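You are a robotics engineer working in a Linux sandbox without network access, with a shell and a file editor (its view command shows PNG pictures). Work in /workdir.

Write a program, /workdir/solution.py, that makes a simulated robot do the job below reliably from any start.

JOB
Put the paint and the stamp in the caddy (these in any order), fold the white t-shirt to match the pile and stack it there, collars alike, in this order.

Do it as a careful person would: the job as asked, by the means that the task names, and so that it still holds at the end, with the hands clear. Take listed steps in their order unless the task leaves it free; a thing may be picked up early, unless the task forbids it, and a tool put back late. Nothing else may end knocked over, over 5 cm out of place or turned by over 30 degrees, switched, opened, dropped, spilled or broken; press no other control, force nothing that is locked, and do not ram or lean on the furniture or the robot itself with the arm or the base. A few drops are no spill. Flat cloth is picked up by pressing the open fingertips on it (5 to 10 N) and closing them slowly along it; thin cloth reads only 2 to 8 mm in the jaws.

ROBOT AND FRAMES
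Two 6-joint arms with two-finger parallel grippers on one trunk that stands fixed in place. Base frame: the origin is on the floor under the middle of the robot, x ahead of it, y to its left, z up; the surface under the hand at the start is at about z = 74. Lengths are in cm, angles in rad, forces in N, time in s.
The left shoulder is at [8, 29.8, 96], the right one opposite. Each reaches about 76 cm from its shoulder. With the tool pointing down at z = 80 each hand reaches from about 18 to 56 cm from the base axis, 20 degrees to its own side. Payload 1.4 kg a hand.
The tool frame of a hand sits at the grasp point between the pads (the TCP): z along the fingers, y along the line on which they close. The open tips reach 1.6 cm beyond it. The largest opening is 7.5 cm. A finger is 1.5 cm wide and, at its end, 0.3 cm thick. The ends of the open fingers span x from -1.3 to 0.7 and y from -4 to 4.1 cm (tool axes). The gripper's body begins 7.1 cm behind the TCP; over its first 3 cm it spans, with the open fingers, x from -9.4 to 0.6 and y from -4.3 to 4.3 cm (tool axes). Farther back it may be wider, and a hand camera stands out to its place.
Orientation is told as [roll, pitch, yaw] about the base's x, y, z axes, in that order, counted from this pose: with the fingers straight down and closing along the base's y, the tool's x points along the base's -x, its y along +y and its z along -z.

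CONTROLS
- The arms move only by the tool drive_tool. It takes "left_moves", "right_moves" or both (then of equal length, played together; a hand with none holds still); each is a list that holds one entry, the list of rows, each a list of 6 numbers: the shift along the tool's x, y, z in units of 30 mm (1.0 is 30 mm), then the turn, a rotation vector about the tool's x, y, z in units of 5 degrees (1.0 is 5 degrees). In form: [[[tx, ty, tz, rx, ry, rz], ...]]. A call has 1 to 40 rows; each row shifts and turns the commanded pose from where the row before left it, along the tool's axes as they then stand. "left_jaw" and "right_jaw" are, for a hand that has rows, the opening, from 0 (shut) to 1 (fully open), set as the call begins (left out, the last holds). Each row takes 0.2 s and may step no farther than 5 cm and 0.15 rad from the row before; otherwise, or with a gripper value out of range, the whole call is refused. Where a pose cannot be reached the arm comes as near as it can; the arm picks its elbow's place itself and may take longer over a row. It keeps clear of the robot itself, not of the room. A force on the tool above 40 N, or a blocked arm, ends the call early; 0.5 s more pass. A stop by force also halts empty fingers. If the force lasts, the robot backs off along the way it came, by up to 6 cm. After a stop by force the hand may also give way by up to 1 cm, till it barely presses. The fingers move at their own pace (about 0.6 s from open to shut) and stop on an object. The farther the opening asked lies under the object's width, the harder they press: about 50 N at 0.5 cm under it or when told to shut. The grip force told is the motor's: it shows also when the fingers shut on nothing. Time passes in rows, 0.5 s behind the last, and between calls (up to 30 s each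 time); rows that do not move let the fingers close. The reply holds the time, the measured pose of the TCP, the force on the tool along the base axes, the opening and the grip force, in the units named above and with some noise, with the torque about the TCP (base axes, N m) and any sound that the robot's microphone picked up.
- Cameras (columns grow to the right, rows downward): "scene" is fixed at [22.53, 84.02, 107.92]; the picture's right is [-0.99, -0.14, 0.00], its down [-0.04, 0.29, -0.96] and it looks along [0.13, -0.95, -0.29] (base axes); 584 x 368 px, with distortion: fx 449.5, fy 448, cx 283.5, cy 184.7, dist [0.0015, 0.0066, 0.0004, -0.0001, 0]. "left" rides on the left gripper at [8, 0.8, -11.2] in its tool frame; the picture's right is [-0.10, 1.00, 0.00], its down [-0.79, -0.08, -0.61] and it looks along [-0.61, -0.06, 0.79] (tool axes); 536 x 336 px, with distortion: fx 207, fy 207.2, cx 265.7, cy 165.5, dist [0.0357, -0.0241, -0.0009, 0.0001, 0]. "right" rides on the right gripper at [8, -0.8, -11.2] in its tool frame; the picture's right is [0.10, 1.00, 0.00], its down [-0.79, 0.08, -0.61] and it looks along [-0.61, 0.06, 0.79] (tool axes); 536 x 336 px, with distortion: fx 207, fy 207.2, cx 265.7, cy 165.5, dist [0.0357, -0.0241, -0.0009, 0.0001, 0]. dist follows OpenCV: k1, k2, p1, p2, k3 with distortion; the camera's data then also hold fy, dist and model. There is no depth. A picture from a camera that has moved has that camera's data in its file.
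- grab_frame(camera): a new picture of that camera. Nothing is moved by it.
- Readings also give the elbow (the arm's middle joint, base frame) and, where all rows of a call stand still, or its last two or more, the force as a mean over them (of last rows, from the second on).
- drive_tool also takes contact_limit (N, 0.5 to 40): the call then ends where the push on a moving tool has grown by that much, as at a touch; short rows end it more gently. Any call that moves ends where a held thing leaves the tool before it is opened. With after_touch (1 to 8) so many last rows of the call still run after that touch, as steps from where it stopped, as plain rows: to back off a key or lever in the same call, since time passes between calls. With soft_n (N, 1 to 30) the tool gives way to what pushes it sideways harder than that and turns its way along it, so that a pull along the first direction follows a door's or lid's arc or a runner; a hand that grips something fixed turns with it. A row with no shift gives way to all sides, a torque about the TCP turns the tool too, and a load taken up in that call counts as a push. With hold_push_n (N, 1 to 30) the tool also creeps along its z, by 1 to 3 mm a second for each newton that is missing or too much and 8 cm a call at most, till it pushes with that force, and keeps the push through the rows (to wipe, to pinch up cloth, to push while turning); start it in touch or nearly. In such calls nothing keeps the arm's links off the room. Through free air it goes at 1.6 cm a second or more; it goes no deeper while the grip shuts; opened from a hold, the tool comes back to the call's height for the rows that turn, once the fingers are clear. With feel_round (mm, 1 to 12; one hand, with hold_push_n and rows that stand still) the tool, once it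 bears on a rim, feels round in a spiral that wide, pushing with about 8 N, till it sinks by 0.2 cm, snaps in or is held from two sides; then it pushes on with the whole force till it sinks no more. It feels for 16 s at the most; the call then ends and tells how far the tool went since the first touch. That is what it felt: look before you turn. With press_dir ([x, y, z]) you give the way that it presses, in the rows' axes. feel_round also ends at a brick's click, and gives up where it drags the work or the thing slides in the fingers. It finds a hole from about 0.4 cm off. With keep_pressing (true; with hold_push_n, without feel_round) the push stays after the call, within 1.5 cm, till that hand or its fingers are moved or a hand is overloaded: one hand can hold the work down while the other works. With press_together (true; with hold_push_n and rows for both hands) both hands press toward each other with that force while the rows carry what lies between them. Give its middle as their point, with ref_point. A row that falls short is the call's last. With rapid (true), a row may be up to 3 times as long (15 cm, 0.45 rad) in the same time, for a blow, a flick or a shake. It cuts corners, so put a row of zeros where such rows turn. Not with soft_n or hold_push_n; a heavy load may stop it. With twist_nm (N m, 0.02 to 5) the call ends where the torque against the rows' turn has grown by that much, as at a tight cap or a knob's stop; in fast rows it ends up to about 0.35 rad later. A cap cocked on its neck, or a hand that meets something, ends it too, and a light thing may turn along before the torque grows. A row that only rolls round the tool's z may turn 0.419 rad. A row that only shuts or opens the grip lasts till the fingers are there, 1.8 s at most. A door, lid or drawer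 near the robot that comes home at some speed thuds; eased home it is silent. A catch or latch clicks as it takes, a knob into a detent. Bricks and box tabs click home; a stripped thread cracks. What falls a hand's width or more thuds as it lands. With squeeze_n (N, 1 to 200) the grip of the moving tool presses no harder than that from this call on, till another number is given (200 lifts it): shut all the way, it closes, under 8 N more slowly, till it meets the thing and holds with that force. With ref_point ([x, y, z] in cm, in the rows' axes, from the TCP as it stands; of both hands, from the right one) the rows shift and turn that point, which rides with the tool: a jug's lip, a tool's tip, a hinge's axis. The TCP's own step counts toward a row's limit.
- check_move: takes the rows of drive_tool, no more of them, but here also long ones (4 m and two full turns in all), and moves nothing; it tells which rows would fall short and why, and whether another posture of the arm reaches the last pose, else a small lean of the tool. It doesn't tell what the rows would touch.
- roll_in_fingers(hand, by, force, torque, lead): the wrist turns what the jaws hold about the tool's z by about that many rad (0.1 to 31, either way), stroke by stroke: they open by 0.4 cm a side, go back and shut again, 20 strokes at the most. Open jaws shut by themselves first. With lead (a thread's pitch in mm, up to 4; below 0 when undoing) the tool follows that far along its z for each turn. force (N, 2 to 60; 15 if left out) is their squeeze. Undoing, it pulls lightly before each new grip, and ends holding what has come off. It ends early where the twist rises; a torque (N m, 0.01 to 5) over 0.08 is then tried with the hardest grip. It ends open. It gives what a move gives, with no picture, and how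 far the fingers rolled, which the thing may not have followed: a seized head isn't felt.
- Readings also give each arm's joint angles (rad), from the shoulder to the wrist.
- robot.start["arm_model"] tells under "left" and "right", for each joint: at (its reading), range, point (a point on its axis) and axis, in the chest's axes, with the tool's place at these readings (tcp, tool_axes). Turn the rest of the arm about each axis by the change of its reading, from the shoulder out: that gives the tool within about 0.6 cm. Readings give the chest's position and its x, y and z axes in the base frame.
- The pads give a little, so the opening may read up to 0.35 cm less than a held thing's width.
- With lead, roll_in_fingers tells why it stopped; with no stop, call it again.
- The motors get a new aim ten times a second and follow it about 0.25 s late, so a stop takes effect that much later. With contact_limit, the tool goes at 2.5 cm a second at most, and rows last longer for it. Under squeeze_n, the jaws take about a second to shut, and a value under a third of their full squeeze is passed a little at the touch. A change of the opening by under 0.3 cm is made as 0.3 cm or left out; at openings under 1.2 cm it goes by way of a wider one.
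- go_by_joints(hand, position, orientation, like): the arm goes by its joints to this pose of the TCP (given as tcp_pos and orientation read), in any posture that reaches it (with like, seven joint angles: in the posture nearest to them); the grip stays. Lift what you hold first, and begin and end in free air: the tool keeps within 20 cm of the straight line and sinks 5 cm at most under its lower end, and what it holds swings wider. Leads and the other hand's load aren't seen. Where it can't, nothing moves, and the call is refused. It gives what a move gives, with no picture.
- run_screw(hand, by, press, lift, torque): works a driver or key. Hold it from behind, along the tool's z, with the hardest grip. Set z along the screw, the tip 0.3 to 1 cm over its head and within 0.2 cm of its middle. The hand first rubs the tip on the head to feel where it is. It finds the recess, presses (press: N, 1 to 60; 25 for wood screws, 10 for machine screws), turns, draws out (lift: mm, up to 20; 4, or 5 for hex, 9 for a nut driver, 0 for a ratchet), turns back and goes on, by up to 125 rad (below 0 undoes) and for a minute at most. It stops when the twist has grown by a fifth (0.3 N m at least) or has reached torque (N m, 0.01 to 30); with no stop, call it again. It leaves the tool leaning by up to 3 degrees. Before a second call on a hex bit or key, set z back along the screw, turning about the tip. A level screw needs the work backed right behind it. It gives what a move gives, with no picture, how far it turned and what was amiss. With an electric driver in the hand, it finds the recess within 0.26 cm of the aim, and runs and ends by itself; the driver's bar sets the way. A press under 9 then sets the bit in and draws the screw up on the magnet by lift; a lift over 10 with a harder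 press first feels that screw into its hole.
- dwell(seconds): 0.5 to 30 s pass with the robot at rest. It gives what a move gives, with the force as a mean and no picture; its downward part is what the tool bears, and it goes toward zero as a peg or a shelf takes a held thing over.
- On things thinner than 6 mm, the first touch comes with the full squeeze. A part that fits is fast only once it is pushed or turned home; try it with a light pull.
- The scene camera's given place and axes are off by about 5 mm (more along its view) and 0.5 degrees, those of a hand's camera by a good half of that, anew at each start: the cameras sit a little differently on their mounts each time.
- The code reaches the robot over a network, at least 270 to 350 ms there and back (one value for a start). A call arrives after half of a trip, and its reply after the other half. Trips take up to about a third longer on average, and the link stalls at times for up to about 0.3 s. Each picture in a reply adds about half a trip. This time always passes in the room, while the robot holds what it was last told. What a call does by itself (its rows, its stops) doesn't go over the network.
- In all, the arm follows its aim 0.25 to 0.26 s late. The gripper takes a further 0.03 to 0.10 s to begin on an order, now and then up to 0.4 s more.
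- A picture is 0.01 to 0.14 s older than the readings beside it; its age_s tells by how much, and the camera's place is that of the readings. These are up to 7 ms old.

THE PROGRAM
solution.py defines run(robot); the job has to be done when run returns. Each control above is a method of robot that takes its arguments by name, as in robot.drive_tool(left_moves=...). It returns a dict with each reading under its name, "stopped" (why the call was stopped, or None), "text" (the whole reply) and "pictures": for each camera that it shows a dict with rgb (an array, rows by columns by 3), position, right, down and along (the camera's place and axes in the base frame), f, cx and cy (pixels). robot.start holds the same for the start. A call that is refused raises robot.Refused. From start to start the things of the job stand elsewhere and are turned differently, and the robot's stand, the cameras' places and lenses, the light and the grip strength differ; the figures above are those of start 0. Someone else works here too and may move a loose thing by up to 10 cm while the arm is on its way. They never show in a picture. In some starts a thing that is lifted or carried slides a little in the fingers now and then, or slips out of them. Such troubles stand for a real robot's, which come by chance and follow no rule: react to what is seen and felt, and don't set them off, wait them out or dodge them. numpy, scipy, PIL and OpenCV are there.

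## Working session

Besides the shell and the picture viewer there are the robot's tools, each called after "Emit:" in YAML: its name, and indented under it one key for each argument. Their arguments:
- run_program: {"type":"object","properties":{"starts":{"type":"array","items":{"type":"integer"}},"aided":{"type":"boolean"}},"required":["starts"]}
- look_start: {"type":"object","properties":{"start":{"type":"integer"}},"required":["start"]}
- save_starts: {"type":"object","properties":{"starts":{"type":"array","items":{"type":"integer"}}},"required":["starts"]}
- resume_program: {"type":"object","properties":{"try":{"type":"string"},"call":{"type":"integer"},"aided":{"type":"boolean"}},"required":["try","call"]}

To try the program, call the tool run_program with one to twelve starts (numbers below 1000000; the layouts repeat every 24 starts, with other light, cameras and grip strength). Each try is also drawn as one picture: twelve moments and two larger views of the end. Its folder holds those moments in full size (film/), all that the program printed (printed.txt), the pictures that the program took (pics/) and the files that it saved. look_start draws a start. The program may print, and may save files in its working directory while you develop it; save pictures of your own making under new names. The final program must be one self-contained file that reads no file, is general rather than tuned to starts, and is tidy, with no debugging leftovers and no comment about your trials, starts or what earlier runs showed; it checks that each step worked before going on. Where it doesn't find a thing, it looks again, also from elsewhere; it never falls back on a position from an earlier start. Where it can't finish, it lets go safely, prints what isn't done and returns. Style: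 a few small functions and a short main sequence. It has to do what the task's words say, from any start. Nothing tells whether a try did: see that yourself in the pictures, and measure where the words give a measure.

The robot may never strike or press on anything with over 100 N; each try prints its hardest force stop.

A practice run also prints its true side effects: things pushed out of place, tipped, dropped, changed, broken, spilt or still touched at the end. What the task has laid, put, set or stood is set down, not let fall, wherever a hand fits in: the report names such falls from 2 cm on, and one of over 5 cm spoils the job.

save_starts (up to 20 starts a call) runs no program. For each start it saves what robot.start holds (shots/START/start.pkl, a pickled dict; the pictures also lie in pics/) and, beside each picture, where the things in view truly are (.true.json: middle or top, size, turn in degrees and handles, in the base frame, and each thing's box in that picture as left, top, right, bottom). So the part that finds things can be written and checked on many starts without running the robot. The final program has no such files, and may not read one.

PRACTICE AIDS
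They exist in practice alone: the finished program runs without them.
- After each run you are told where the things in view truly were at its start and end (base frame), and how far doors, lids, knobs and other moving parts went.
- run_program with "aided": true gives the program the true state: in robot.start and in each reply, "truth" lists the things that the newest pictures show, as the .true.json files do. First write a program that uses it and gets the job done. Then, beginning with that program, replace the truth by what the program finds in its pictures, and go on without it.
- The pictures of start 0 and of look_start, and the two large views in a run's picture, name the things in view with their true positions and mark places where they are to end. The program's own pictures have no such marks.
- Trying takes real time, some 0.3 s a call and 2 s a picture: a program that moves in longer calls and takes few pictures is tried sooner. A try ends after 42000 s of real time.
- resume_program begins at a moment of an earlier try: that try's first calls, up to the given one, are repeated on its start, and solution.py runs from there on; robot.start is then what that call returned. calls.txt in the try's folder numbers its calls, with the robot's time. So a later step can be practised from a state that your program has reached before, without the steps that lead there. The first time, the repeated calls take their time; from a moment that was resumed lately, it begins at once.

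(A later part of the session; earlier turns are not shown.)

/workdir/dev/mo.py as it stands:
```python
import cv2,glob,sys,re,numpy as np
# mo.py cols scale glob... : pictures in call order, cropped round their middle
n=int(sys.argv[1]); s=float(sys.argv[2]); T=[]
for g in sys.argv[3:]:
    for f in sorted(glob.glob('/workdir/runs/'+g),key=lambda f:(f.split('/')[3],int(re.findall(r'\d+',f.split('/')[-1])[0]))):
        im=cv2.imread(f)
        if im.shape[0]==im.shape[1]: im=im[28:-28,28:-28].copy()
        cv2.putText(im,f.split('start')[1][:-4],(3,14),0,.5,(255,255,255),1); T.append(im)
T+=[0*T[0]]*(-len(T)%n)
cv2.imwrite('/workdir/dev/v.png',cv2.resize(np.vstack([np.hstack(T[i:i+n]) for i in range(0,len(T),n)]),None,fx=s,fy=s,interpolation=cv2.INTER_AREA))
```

Emit:
run_program:
  starts: [98,102,103,106,107,110,111,114,115,116,117,167]
  aided: true

```text
start 98: the program ran to its end; ended at 1549 s after 706 calls; force stops 0; side effects: none; picture: runs/037_start98/film.png
truly, at the start (base frame, cm): paint middle [37.5, 4.6, 78.7], turned -96.0 degrees; caddy top [43.0, 23.5, 74.4], turned -90.0 degrees; stamp middle [45.0, 13.7, 77.1], turned 136.0 degrees; white t-shirt middle [48.2, -16.4, 76.2], its own corners (two of the hem, then the upper outer ends) [[42.9, -18.1, 74.3], [48.7, -15.9, 74.2], [50.6, -23.0, 74.1], [45.4, -4.5, 74.2]], the middle of its top edge [53.2, -13.6, 74.2], 22% lying open; caddy middle [43.0, 23.5, 75.7], turned -90.0 degrees
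truly, at the end (base frame, cm): paint middle [45.9, 23.0, 79.1], turned -67.0 degrees; caddy top [42.5, 23.7, 74.4], turned -90.0 degrees; stamp middle [39.5, 23.5, 77.5], turned 148.0 degrees; white t-shirt middle [57.1, 1.9, 74.7], its own corners (two of the hem, then the upper outer ends) [[38.0, 19.1, 74.2], [35.3, -8.5, 74.4], [67.8, -19.8, 75.7], [67.0, 15.4, 75.3]], the middle of its top edge [61.1, 0.0, 74.6], 74% lying open; folded yellow t-shirt middle [48.0, -44.6, 77.1], turned -59.0 degrees; folded yellow t-shirt middle [48.5, -44.1, 75.0], turned -62.0 degrees; caddy middle [42.5, 23.7, 75.7], turned -90.0 degrees
Not done (fold_and_stack): out of wall time

start 102: the program ran to its end; ended at 1355 s after 621 calls; force stops 0; side effects: none; picture: runs/037_start102/film.png
truly, at the start (base frame, cm): paint middle [34.8, 4.7, 78.7], turned -72.0 degrees; caddy top [31.2, 16.9, 74.4], turned 125.0 degrees; stamp middle [48.7, -0.9, 77.1], turned 130.0 degrees; white t-shirt middle [45.6, -20.8, 76.2], its own corners (two of the hem, then the upper outer ends) [[40.5, -23.1, 74.3], [46.0, -20.2, 74.2], [48.8, -27.0, 74.1], [41.2, -9.3, 74.2]], the middle of its top edge [50.2, -17.3, 74.2], 22% lying open; caddy middle [31.2, 16.9, 75.7], turned 125.0 degrees; folded yellow t-shirt middle [35.9, -52.3, 77.1], turned -77.0 degrees
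truly, at the end (base frame, cm): paint middle [33.9, 18.1, 79.1], turned -24.0 degrees; caddy top [30.9, 17.2, 74.4], turned 126.0 degrees; stamp middle [29.1, 15.1, 77.5], turned 160.0 degrees; white t-shirt middle [36.3, -54.3, 79.5], its own corners (two of the hem, then the upper outer ends) [[46.5, -52.5, 78.3], [44.4, -52.8, 78.9], [36.6, -55.0, 79.8], [37.9, -57.4, 78.3]], the middle of its top edge [47.5, -50.8, 79.3], 28% lying open; folded yellow t-shirt middle [36.2, -53.0, 77.1], turned -79.0 degrees; folded yellow t-shirt middle [37.3, -51.7, 75.0], turned -81.0 degrees; caddy middle [30.9, 17.2, 75.7], turned 126.0 degrees
Not done (fold_and_stack): out of wall time

start 103: the program ran to its end; ended at 1595 s after 771 calls; force stops 0; side effects: none; picture: runs/037_start103/film.png
truly, at the start (base frame, cm): paint middle [33.0, -22.5, 78.7], turned -42.0 degrees; caddy top [65.9, -27.4, 74.4], turned -27.0 degrees; stamp middle [49.2, -17.6, 77.1], turned -179.0 degrees; white t-shirt middle [34.8, -37.2, 76.2], its own corners (two of the hem, then the upper outer ends) [[29.3, -36.6, 74.3], [35.4, -37.0, 74.2], [34.4, -44.2, 74.1], [37.0, -25.1, 74.2]], the middle of its top edge [40.5, -36.6, 74.2], 22% lying open; folded yellow t-shirt middle [18.8, -47.7, 77.1], turned -149.0 degrees; folded yellow t-shirt middle [19.4, -48.4, 75.0], turned -152.0 degrees
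truly, at the end (base frame, cm): paint middle [66.9, -24.5, 79.1], turned -83.0 degrees; caddy top [65.4, -27.9, 74.4], turned -30.0 degrees; stamp middle [64.9, -30.3, 77.5], turned -159.0 degrees; white t-shirt middle [53.3, -7.5, 74.8], its own corners (two of the hem, then the upper outer ends) [[60.9, 4.4, 74.1], [56.2, -22.3, 74.4], [51.5, -24.6, 74.1], [62.0, 7.9, 74.1]], the middle of its top edge [66.3, -8.8, 74.2], 52% lying open; folded yellow t-shirt middle [18.8, -47.7, 77.1], turned -149.0 degrees; folded yellow t-shirt middle [19.4, -48.4, 75.0], turned -152.0 degrees
Not done (fold_and_stack): out of wall time

start 106: the program ran to its end; ended at 1231 s after 568 calls; force stops 0; side effects: none; picture: runs/037_start106/film.png
truly, at the start (base frame, cm): paint middle [46.1, 4.1, 78.7], turned 53.0 degrees; caddy top [54.2, 16.9, 74.4], turned -145.0 degrees; stamp middle [34.5, 0.4, 77.1], turned -133.0 degrees; white t-shirt middle [43.8, -21.8, 76.2], its own corners (two of the hem, then the upper outer ends) [[38.3, -22.2, 74.3], [44.4, -21.4, 74.2], [44.7, -28.7, 74.1], [43.8, -9.5, 74.2]], the middle of its top edge [49.3, -20.2, 74.2], 22% lying open; caddy middle [54.2, 16.9, 75.7], turned -145.0 degrees; folded yellow t-shirt middle [34.2, -44.8, 77.1], turned -83.0 degrees; folded yellow t-shirt middle [35.4, -43.9, 75.0], turned -85.0 degrees
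truly, at the end (base frame, cm): paint middle [56.9, 14.9, 79.1], turned 71.0 degrees; caddy top [53.9, 17.2, 74.4], turned -146.0 degrees; stamp middle [51.9, 19.2, 77.5], turned -99.0 degrees; white t-shirt middle [38.1, 3.7, 75.0], its own corners (two of the hem, then the upper outer ends) [[48.4, -12.3, 74.5], [36.6, -20.3, 74.2], [49.3, 4.2, 74.1], [46.5, 19.0, 74.3]], the middle of its top edge [34.4, 21.3, 74.2], 52% lying open; folded yellow t-shirt middle [33.9, -44.1, 77.1], turned -86.0 degrees; folded yellow t-shirt middle [35.1, -43.5, 75.0], turned -89.0 degrees
Not done (fold_and_stack): out of wall time

start 107: the program ran to its end; ended at 1618 s after 731 calls; force stops 0; side effects: none; picture: runs/037_start107/film.png
truly, at the start (base frame, cm): paint middle [28.7, 8.6, 78.7], turned -77.0 degrees; caddy top [38.0, 18.5, 74.4], turned -90.0 degrees; stamp middle [38.3, 2.8, 77.1], turned 128.0 degrees; white t-shirt middle [40.3, -19.6, 76.2], its own corners (two of the hem, then the upper outer ends) [[35.6, -22.5, 74.3], [40.6, -19.0, 74.2], [44.3, -25.3, 74.1], [34.5, -8.7, 74.2]], the middle of its top edge [44.4, -15.5, 74.2], 22% lying open; caddy middle [38.0, 18.5, 75.7], turned -90.0 degrees
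truly, at the end (base frame, cm): paint middle [40.8, 18.6, 79.1], turned -52.0 degrees; caddy top [37.6, 19.0, 74.4], turned -89.0 degrees; stamp middle [34.9, 18.5, 77.5], turned 146.0 degrees; white t-shirt middle [45.7, -48.9, 79.3], its own corners (two of the hem, then the upper outer ends) [[52.6, -51.1, 78.3], [53.5, -58.7, 77.7], [46.6, -52.1, 78.8], [44.6, -52.1, 78.2]], the middle of its top edge [56.7, -51.2, 78.7], 29% lying open; folded yellow t-shirt middle [45.7, -48.5, 77.1], turned -106.0 degrees; folded yellow t-shirt middle [46.3, -48.3, 75.0], turned -107.0 degrees; caddy middle [37.6, 19.0, 75.7], turned -89.0 degrees
Not done (fold_and_stack): out of wall time

start 110: the program ran to its end; ended at 1439 s after 646 calls; force stops 0; side effects: none; picture: runs/037_start110/film.png
truly, at the start (base frame, cm): paint middle [50.2, 8.3, 78.7], turned 102.0 degrees; caddy top [47.5, 24.8, 74.4], turned 100.0 degrees; stamp middle [25.5, 17.0, 77.1], turned -102.0 degrees; white t-shirt middle [35.5, -8.0, 76.2], its own corners (two of the hem, then the upper outer ends) [[30.1, -9.3, 74.3], [36.0, -7.6, 74.2], [37.4, -14.8, 74.1], [33.5, 4.1, 74.2]], the middle of its top edge [40.7, -5.5, 74.2], 22% lying open; caddy middle [47.5, 24.8, 75.7], turned 100.0 degrees
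truly, at the end (base frame, cm): paint middle [50.7, 25.8, 79.1], turned 123.0 degrees; caddy top [47.5, 25.5, 74.4], turned 100.0 degrees; stamp middle [44.9, 24.5, 77.5], turned -43.0 degrees; white t-shirt middle [41.6, 7.7, 74.6], its own corners (two of the hem, then the upper outer ends) [[26.7, -2.7, 76.3], [24.5, 22.3, 75.4], [54.1, 19.2, 75.6], [54.4, -6.2, 75.6]], the middle of its top edge [61.5, 8.5, 74.2], 77% lying open; folded yellow t-shirt middle [39.6, -52.3, 77.1], turned -91.0 degrees; folded yellow t-shirt middle [40.6, -52.0, 75.0], turned -93.0 degrees; caddy middle [47.5, 25.5, 75.7], turned 100.0 degrees
Not done (fold_and_stack): out of wall time

start 111: the program ran to its end; ended at 828 s after 369 calls; force stops 0; side effects: none; picture: runs/037_start111/film.png
truly, at the start (base frame, cm): paint middle [37.4, 14.3, 78.7], turned -74.0 degrees; caddy top [48.8, 20.9, 74.4], turned -167.0 degrees; stamp middle [27.7, 6.9, 77.1], turned 59.0 degrees; white t-shirt middle [44.1, -11.9, 76.2], its own corners (two of the hem, then the upper outer ends) [[38.6, -12.8, 74.3], [44.6, -11.5, 74.2], [45.5, -18.8, 74.1], [43.1, 0.3, 74.2]], the middle of its top edge [49.5, -9.8, 74.2], 22% lying open; caddy middle [48.8, 20.9, 75.7], turned -167.0 degrees
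truly, at the end (base frame, cm): paint middle [48.3, 17.7, 79.1], turned -93.0 degrees; caddy top [48.6, 21.4, 74.4], turned -167.0 degrees; stamp middle [47.6, 24.2, 77.5], turned 98.0 degrees; white t-shirt middle [55.0, -50.0, 79.4], its own corners (two of the hem, then the upper outer ends) [[61.6, -43.2, 78.3], [66.1, -49.2, 78.5], [61.0, -48.4, 78.9], [52.8, -54.7, 78.3]], the middle of its top edge [63.2, -42.4, 78.6], 29% lying open; folded yellow t-shirt middle [55.2, -49.5, 77.1], turned -61.0 degrees; folded yellow t-shirt middle [55.9, -48.9, 75.0], turned -62.0 degrees; caddy middle [48.6, 21.4, 75.7], turned -167.0 degrees

start 114: the program ran to its end; ended at 1356 s after 642 calls; force stops 0; side effects: none; picture: runs/037_start114/film.png
truly, at the start (base frame, cm): paint middle [23.2, 18.1, 78.7], turned 2.0 degrees; caddy top [41.9, 23.6, 74.4], turned -175.0 degrees; stamp middle [27.4, 25.4, 77.1], turned -175.0 degrees; white t-shirt middle [37.0, -1.7, 76.2], its own corners (two of the hem, then the upper outer ends) [[32.0, -4.1, 74.3], [37.4, -1.1, 74.2], [40.3, -7.8, 74.1], [32.4, 9.7, 74.2]], the middle of its top edge [41.5, 1.9, 74.2], 22% lying open; caddy middle [41.9, 23.6, 75.7], turned -175.0 degrees; folded yellow t-shirt middle [46.9, -21.7, 77.1], turned -106.0 degrees; folded yellow t-shirt middle [47.8, -21.6, 75.0], turned -109.0 degrees
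truly, at the end (base frame, cm): paint middle [40.3, 19.3, 79.1], turned -36.0 degrees; caddy top [41.2, 23.2, 74.4], turned -177.0 degrees; stamp middle [40.3, 25.6, 77.5], turned -172.0 degrees; white t-shirt middle [45.3, -20.4, 79.7], its own corners (two of the hem, then the upper outer ends) [[47.5, -25.0, 78.3], [49.5, -30.1, 78.4], [50.4, -24.7, 78.7], [41.8, -24.4, 78.2]], the middle of its top edge [55.6, -25.6, 78.4], 26% lying open; caddy middle [41.2, 23.2, 75.7], turned -177.0 degrees; folded yellow t-shirt middle [46.5, -21.3, 77.1], turned -130.0 degrees; folded yellow t-shirt middle [46.5, -21.2, 75.0], turned -130.0 degrees
Not done (fold_and_stack): out of wall time

start 115: the program ran to its end; ended at 1207 s after 564 calls; force stops 0; side effects: none; picture: runs/037_start115/film.png
truly, at the start (base frame, cm): paint middle [34.2, 38.6, 78.7], turned -176.0 degrees; caddy top [43.9, 32.5, 74.4], turned 24.0 degrees; stamp middle [29.2, 11.8, 77.1], turned 91.0 degrees; white t-shirt middle [50.4, 3.7, 76.2], its own corners (two of the hem, then the upper outer ends) [[46.2, 0.0, 74.3], [50.6, 4.3, 74.2], [55.3, -1.3, 74.1], [42.9, 13.4, 74.2]], the middle of its top edge [53.7, 8.3, 74.2], 22% lying open; caddy middle [43.9, 32.5, 75.7], turned 24.0 degrees; folded yellow t-shirt middle [47.0, -21.1, 77.1], turned -73.0 degrees; folded yellow t-shirt middle [47.9, -20.0, 75.0], turned -75.0 degrees
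truly, at the end (base frame, cm): paint middle [45.4, 34.0, 75.9], turned -157.0 degrees; caddy top [43.9, 32.9, 74.4], turned 28.0 degrees; stamp middle [41.5, 34.8, 77.5], turned 142.0 degrees; white t-shirt middle [46.8, -23.8, 79.4], its own corners (two of the hem, then the upper outer ends) [[54.3, -20.2, 78.3], [58.0, -26.3, 78.3], [47.8, -25.7, 80.0], [47.8, -25.8, 78.6]], the middle of its top edge [57.0, -19.4, 78.1], 29% lying open; caddy middle [43.9, 32.9, 75.7], turned 28.0 degrees; folded yellow t-shirt middle [46.4, -23.3, 77.1], turned -65.0 degrees; folded yellow t-shirt middle [47.0, -22.9, 75.0], turned -67.0 degrees
Not done (fold_and_stack): out of wall time

start 116: the program ran to its end; ended at 1222 s after 567 calls; force stops 0; side effects: none; picture: runs/037_start116/film.png
truly, at the start (base frame, cm): paint middle [54.1, 24.9, 78.7], turned -90.0 degrees; caddy top [32.6, 29.1, 74.4], turned 80.0 degrees; stamp middle [29.6, 18.5, 77.1], turned -141.0 degrees; white t-shirt middle [43.7, -2.8, 76.2], its own corners (two of the hem, then the upper outer ends) [[38.6, -4.9, 74.3], [44.2, -2.3, 74.2], [46.7, -9.2, 74.1], [39.8, 8.8, 74.2]], the middle of its top edge [48.5, 0.5, 74.2], 22% lying open; caddy middle [32.6, 29.1, 75.7], turned 80.0 degrees; folded yellow t-shirt middle [28.5, -36.3, 77.1], turned -85.0 degrees; folded yellow t-shirt middle [29.7, -35.5, 75.0], turned -88.0 degrees
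truly, at the end (base frame, cm): paint middle [35.7, 27.8, 79.1], turned -88.0 degrees; caddy top [32.5, 29.2, 74.4], turned 81.0 degrees; stamp middle [29.5, 29.1, 77.5], turned -117.0 degrees; white t-shirt middle [30.5, -35.2, 79.5], its own corners (two of the hem, then the upper outer ends) [[37.4, -33.2, 78.3], [39.2, -37.0, 78.3], [32.5, -35.2, 80.1], [29.8, -39.7, 78.3]], the middle of its top edge [41.4, -32.9, 77.1], 26% lying open; folded yellow t-shirt middle [29.8, -35.3, 77.1], turned -82.0 degrees; folded yellow t-shirt middle [30.9, -34.4, 75.0], turned -83.0 degrees; caddy middle [32.5, 29.2, 75.7], turned 81.0 degrees
Not done (fold_and_stack): out of wall time

start 117: the program ran to its end; ended at 1428 s after 640 calls; force stops 0; side effects: none; picture: runs/037_start117/film.png
truly, at the start (base frame, cm): paint middle [31.0, -26.2, 78.7], turned -114.0 degrees; caddy top [59.3, -25.6, 74.4], turned -36.0 degrees; stamp middle [44.4, -7.5, 77.1], turned -173.0 degrees; white t-shirt middle [29.5, -40.7, 76.2], its own corners (two of the hem, then the upper outer ends) [[24.3, -39.0, 74.3], [30.2, -40.6, 74.2], [27.7, -47.5, 74.1], [34.2, -29.4, 74.2]], the middle of its top edge [35.3, -41.3, 74.2], 22% lying open; folded yellow t-shirt middle [9.7, -64.1, 77.1], turned -127.0 degrees; folded yellow t-shirt middle [11.3, -64.2, 75.0], turned -130.0 degrees; caddy middle [59.3, -25.6, 75.7], turned -36.0 degrees
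truly, at the end (base frame, cm): paint middle [61.6, -23.9, 79.1], turned -146.0 degrees; caddy top [59.3, -26.5, 74.4], turned -37.0 degrees; stamp middle [57.9, -28.9, 77.5], turned 157.0 degrees; white t-shirt middle [54.2, -9.4, 75.0], its own corners (two of the hem, then the upper outer ends) [[67.9, 3.5, 74.5], [64.6, -20.3, 75.6], [56.9, -20.7, 76.2], [54.3, 2.7, 76.4]], the middle of its top edge [63.2, -8.6, 74.6], 45% lying open; folded yellow t-shirt middle [10.8, -64.2, 77.1], turned -144.0 degrees; folded yellow t-shirt middle [11.2, -65.1, 75.0], turned -146.0 degrees; caddy middle [59.3, -26.5, 75.7], turned -37.0 degrees
Not done (fold_and_stack): out of wall time

start 167: the program ran to its end; ended at 968 s after 452 calls; force stops 0; side effects: none; picture: runs/037_start167/film.png
truly, at the start (base frame, cm): paint middle [47.7, -1.8, 78.7], turned 142.0 degrees; caddy top [54.0, 14.2, 74.4], turned 153.0 degrees; stamp middle [37.8, 6.0, 77.1], turned -68.0 degrees; white t-shirt middle [43.8, -21.5, 76.2], its own corners (two of the hem, then the upper outer ends) [[39.3, -24.8, 74.3], [44.1, -20.8, 74.2], [48.3, -26.8, 74.1], [37.1, -11.1, 74.2]], the middle of its top edge [47.5, -17.1, 74.2], 22% lying open; caddy middle [54.0, 14.2, 75.7], turned 153.0 degrees; folded yellow t-shirt middle [44.5, -45.3, 77.1], turned -93.0 degrees; folded yellow t-shirt middle [45.5, -45.2, 75.0], turned -95.0 degrees
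truly, at the end (base frame, cm): paint middle [54.4, 17.5, 79.1], turned -137.0 degrees; caddy top [53.6, 14.3, 74.4], turned 153.0 degrees; stamp middle [52.8, 11.8, 77.5], turned -51.0 degrees; white t-shirt middle [43.8, -45.0, 79.4], its own corners (two of the hem, then the upper outer ends) [[53.8, -46.7, 78.3], [53.4, -49.5, 78.3], [46.2, -43.8, 79.2], [40.6, -48.8, 78.3]], the middle of its top edge [54.6, -45.7, 79.8], 27% lying open; folded yellow t-shirt middle [43.4, -44.6, 77.1], turned -96.0 degrees; folded yellow t-shirt middle [44.1, -44.9, 75.0], turned -98.0 degrees
```

```bash
cd /workdir; for s in 98 102 103 106 107 110 111 114 115 116 117 167; do echo "== $s"; awk '/^#/{split($3,a,"=");w=a[2]} /^(HALVED|PACKET|MISSED)/{print w, $0}' runs/037_start$s/log.txt | sed -E 's/([0-9]\.[0-9]{2})[0-9]+/\1/g; s/  +/ /g' | cut -c1-215; done
```

```text
== 98
3978 HALVED [30.94 18.21] 3.33 depths [22.52 22.85 19.75 20.62] sleeves [20.63 19.96] middle 0.3 print [-9.6 0. ] flaws [ 2.3 1.16 0.2 0.19 -0.23] area 772.0
5143 HALVED [30.74 17.59] 3.33 depths [21.94 21.8 19.9 19.57] sleeves [21.09 19.75] middle 0.2 print [-8.72 -0. ] flaws [ 1.42 0.59 0.09 0.09 -0.12] area 768.18
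6027 HALVED [31.43 17.73] 3.31 depths [22.59 21.88 19.93 19.44] sleeves [21. 20.07] middle -0.1 print [-8.91 -0. ] flaws [ 1.61 0.99 0.42 0.05 -0.28] area 780.93
7263 HALVED [30.56 17.34] 3.33 depths [21.66 21.94 19.89 20.32] sleeves [21.42 20.02] middle -0.0 print [-8.55 -0. ] flaws [ 1.25 0.59 0.16 0.03 -0.26] area 780.43
7851 PACKET [ -8.7 11.1 -11.58 10.29] size [19.8 21.88] out [0.94 0.69 0.05 0.01] print [ 0.09 -0.19] area 420.5 fill 0.97 pile [ 39.57 -18.39] 0.40
10329 MISSED the left hand fell short
10384 MISSED the left hand fell short
== 102
2154 MISSED the left hand fell short
3407 HALVED [29.57 17.46] 3.35 depths [22.37 21.18 21.16 19.68] sleeves [20.96 20.32] middle -0.4 print [-8. 0.] flaws [ 0.7 0.86 0.7 0.24 -0.41] area 763.31
4385 PACKET [-8.38 10.83 -9.59 9.98] size [19.21 19.56] out [2.1 0.84 0.42 0.67] print [-0.73 0.22] area 384.75 fill 1.02 pile [ 37.51 -17.81] 0.19
8804 HALVED [29.47 20.16] 3.34 depths [21.24 21.98 21.12 22.41] sleeves [19.9 21.41] middle 0.5 print [-6.64 -0. ] flaws [ 0.66 0.88 0.43 0.27 -0.2 ] area 771.93
9453 PACKET [ -8.81 11.31 -11.11 8.59] size [20.12 19.7 ] out [1.45 0.63 0.18 0.24] print [-1.2 -0.28] area 391.12 fill 0.98 pile [ 39.03 -16.09] 0.39
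== 103
2448 MISSED the left hand fell short
2904 MISSED a pinch is empty
3117 MISSED a pinch is empty
3175 MISSED a pinch is empty
3240 MISSED a pinch is empty
3300 MISSED a pinch is empty
3371 MISSED a pinch is empty
3441 MISSED a pinch is empty
3501 MISSED a pinch is empty
6492 HALVED [ 39.22 -13.72] 3.62 depths [24.51 32.55 20.18 28.81] sleeves [17.64 19.8 ] middle 0.8 print [-11.87 -0. ] flaws [4.57 7.22 4.73 0.47 0.93] area 798.37
10954 HALVED [40.12 3.63] 2.35 depths [32.51 27.78 31.43 24.8 ] sleeves [20.6 23.39] middle 6.5 print [-16.6 -0. ] flaws [ 9.3 7.19 2.78 3.83 -0.55] area 811.81
== 106
3458 MISSED the left hand fell short
7621 HALVED [29.34 18.16] 3.29 depths [20.94 21.3 20.67 20.22] sleeves [20.47 20.35] middle 0.2 print [-7.55 0. ] flaws [ 0.25 0.19 0.21 0.13 -0.43] area 763.31
8243 PACKET [ -9.37 10.54 -10.85 9.66] size [19.92 20.51] out [0.77 0.28 0.08 0.76] print [-2.16 -0.2 ] area 410.25 fill 1.00 pile [ 37.22 -16.54] 0.01
9039 MISSED no cloth where it was expected
9656 MISSED no cloth where it was expected
== 107
2378 HALVED [29.12 17.7 ] 3.14 depths [22.59 21.42 18.31 21.19] sleeves [19.71 23.51] middle 0.6 print [-9.11 0. ] flaws [ 1.81 0.99 0.69 0.34 -0.11] area 773.25
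3606 HALVED [31.47 15.22] 3.31 depths [21.53 20.84 19.37 20.41] sleeves [20.64 19.97] middle -0.0 print [-7.64 0. ] flaws [ 0.34 0.33 0.4 0.03 -0.24] area 761.31
4379 PACKET [-8.14 11.18 -9.6 9.33] size [19.32 18.93] out [0.18 0.28 0.68 0.01] print [-0.6 0.57] area 363.18 fill 0.99 pile [ 34.61 -17.9 ] -0.18
8779 HALVED [31.45 13.76] 3.34 depths [22.74 22.18 20.67 19.65] sleeves [20.74 19.32] middle -0.2 print [-9.76 0. ] flaws [2.46 1.09 0.33 0.14 0.09] area 781.0
10615 HALVED [30.97 13.77] 3.31 depths [21.04 21.37 21.32 19.52] sleeves [20.41 20.3 ] middle -0.3 print [-7.74 -0. ] flaws [ 0.44 0.23 0.19 0.16 -0.4 ] area 763.31
11075 PACKET [ -8.16 11.13 -11.39 9.1 ] size [19.29 20.5 ] out [0.88 0.2 0.47 0.99] print [-1.07 0.18] area 397.18 fill 1.00 pile [ 34.7 -18.12] -0.35
== 110
537 MISSED a pinch is empty
2669 HALVED [29.63 20.14] 3.32 depths [21.09 22.02 20.14 22.42] sleeves [19.35 20.67] middle 0.1 print [-6.95 0. ] flaws [0.35 0.88 0.55 0.07 0.07] area 757.56
3397 PACKET [ -9.47 9.72 -11.12 10.14] size [19.19 21.26] out [0.23 0.24 0.1 0.4 ] print [-2.31 0.25] area 396.56 fill 0.97 pile [ 39.13 -16.22] 0.00
7890 HALVED [29.1 18.38] 3.30 depths [21.16 21.35 20.31 19.99] sleeves [19.78 20.96] middle 0.7 print [-7.6 -0. ] flaws [ 0.3 0.22 0.11 0.42 -0.14] area 755.43
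8533 PACKET [ -8.26 11. -10.52 8.99] size [19.26 19.52] out [0.79 0.98 0.94 0.73] print [-0.95 -0.29] area 376.18 fill 1.00 pile [ 37.25 -19.11] -0.00
== 111
4156 HALVED [29.62 20.66] 3.31 depths [20.88 21.77 19.89 21.11] sleeves [22.36 20.41] middle 0.5 print [-7.69 0. ] flaws [ 0.39 0.48 0.52 0.3 -0.45] area 789.75
4904 PACKET [-9.8 10.4 -9.98 10. ] size [20.19 19.99] out [1.52 0.42 1.16 0.31] print [-2.36 0.4 ] area 412.43 fill 1.02 pile [ 41.08 -16.07] 0.38
== 114
6025 HALVED [31.31 25.54] 2.82 depths [22.53 22.54 22.19 22.09] sleeves [22.12 20.48] middle -0.2 print [-6.58 -0. ] flaws [ 0.72 0.96 0. 0.09 -0.49] area 818.93
6727 PACKET [ -8.67 11.22 -11.38 8.91] size [19.89 20.29] out [0.21 0.03 0.08 0.26] print [-2.42 1. ] area 388.0 fill 0.96 pile [ 52.57 -15.93] 5.93
10181 HALVED [33.81 26.02] 2.85 depths [20.32 21.76 19.59 19.95] sleeves [20.25 22.25] middle 0.1 print [-8.14 0. ] flaws [ 0.84 0.48 0.85 0.08 -0.37] area 764.18
10619 PACKET [-11.65 10.54 -8.42 8.57] size [22.18 16.99] out [1.24 0.4 2.15 0.22] print [-3.36 0.8 ] area 378.37 fill 1.00 pile [ 37.34 -13.29] 5.91
== 115
777 MISSED no cloth where it was expected
1726 MISSED the right hand fell short
3431 MISSED the left hand fell short
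5946 MISSED the left hand fell short
9496 HALVED [31.03 19.86] 3.35 depths [21.61 21.52 20.13 20.59] sleeves [20.57 20.92] middle 0.2 print [-7.61 -0. ] flaws [ 0.31 0.38 0.05 0.1 -0.54] area 773.12
9989 PACKET [ -8.88 10.71 -11.02 10.28] size [19.59 21.3 ] out [0.74 0.58 0. 0.23] print [-1.38 0.03] area 415.06 fill 0.99 pile [ 39.21 -15.82] 6.53
== 116
3084 HALVED [29.05 18.1 ] 3.29 depths [21.27 21.27 21.4 19.83] sleeves [21.27 20.77] middle 0.2 print [-7.96 0. ] flaws [ 0.66 0.25 0. 0.1 -0.64] area 774.31
3856 PACKET [ -8.55 10.76 -11.15 8.93] size [19.31 20.08] out [1.24 0.22 0.75 0.08] print [-0.55 -0.7 ] area 382.31 fill 0.98 pile [ 36.11 -17.23] 6.04
7541 HALVED [30.78 17.84] 3.30 depths [22.01 22.05 20.69 21.45] sleeves [20.01 21.57] middle 2.0 print [-6.64 -0. ] flaws [ 0.66 0.65 0.02 1.21 -0.26] area 748.31
8340 HALVED [31.21 15.95] 3.29 depths [21.59 22.37 20.31 19.87] sleeves [23.65 21.99] middle 0.7 print [-8.42 0. ] flaws [ 1.12 0.86 0.46 0.42 -1.25] area 798.75
9061 PACKET [-8.59 11.24 -9.36 9.07] size [19.83 18.43] out [1.04 0.61 0.62 0.36] print [ 0.3 -0.12] area 361.37 fill 0.98 pile [ 35.23 -18.44] 6.10
== 117
2657 MISSED the left hand fell short
5026 HALVED [35.71 -1.67] 2.37 depths [20.88 20.48 19.21 18.45] sleeves [21.61 19.04] middle -0.7 print [-7.36 0. ] flaws [ 0.06 -0.07 0.24 0.43 0.23] area 734.43
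5836 PACKET [-9.94 9.61 -9.72 7.85] size [19.55 17.57] out [0.85 0.22 0.02 1.66] print [-2.13 -0.13] area 349.37 fill 1.01 pile [ 55.55 -31.46] 5.55
7173 MISSED the right hand fell short
9946 MISSED a pinch is empty
10306 HALVED [38.31 1.01] 2.37 depths [34.3 31.57 31.02 27.61] sleeves [20.3 9.05] middle 7.7 print [-16.31 -0. ] flaws [9.01 8.31 1.6 4.51 5.22] area 828.62
10534 MISSED a pinch is empty
== 167
1360 MISSED the left hand fell short
4057 MISSED the right hand fell short
5600 HALVED [31.52 16.22] 3.31 depths [20.97 21.59 20.89 21.38] sleeves [21.1 20.44] middle 0.3 print [-7.33 -0. ] flaws [ 0.03 0.37 0.37 0.17 -0.47] area 784.25
6116 PACKET [-9.3 10.96 -9.83 9.48] size [20.26 19.3 ] out [0.95 0.04 0.25 0.07] print [-2.39 0.3 ] area 389.0 fill 0.99 pile [ 35.51 -17.85] -0.14
```

```bash
cd /workdir/dev; python3 mo.py 11 0.62 '037_start98/[ohk]*.png' '037_start10[23]/[ohk]*.png'; cp v.png v1.png; python3 mo.py 11 0.62 '037_start10[67]/[ohk]*.png' '037_start11[01]/[ohk]*.png'; cp v.png v2.png; python3 mo.py 11 0.62 '037_start11[4567]/[ohk]*.png' '037_start167/[ohk]*.png'
```

```text
(no output)
```

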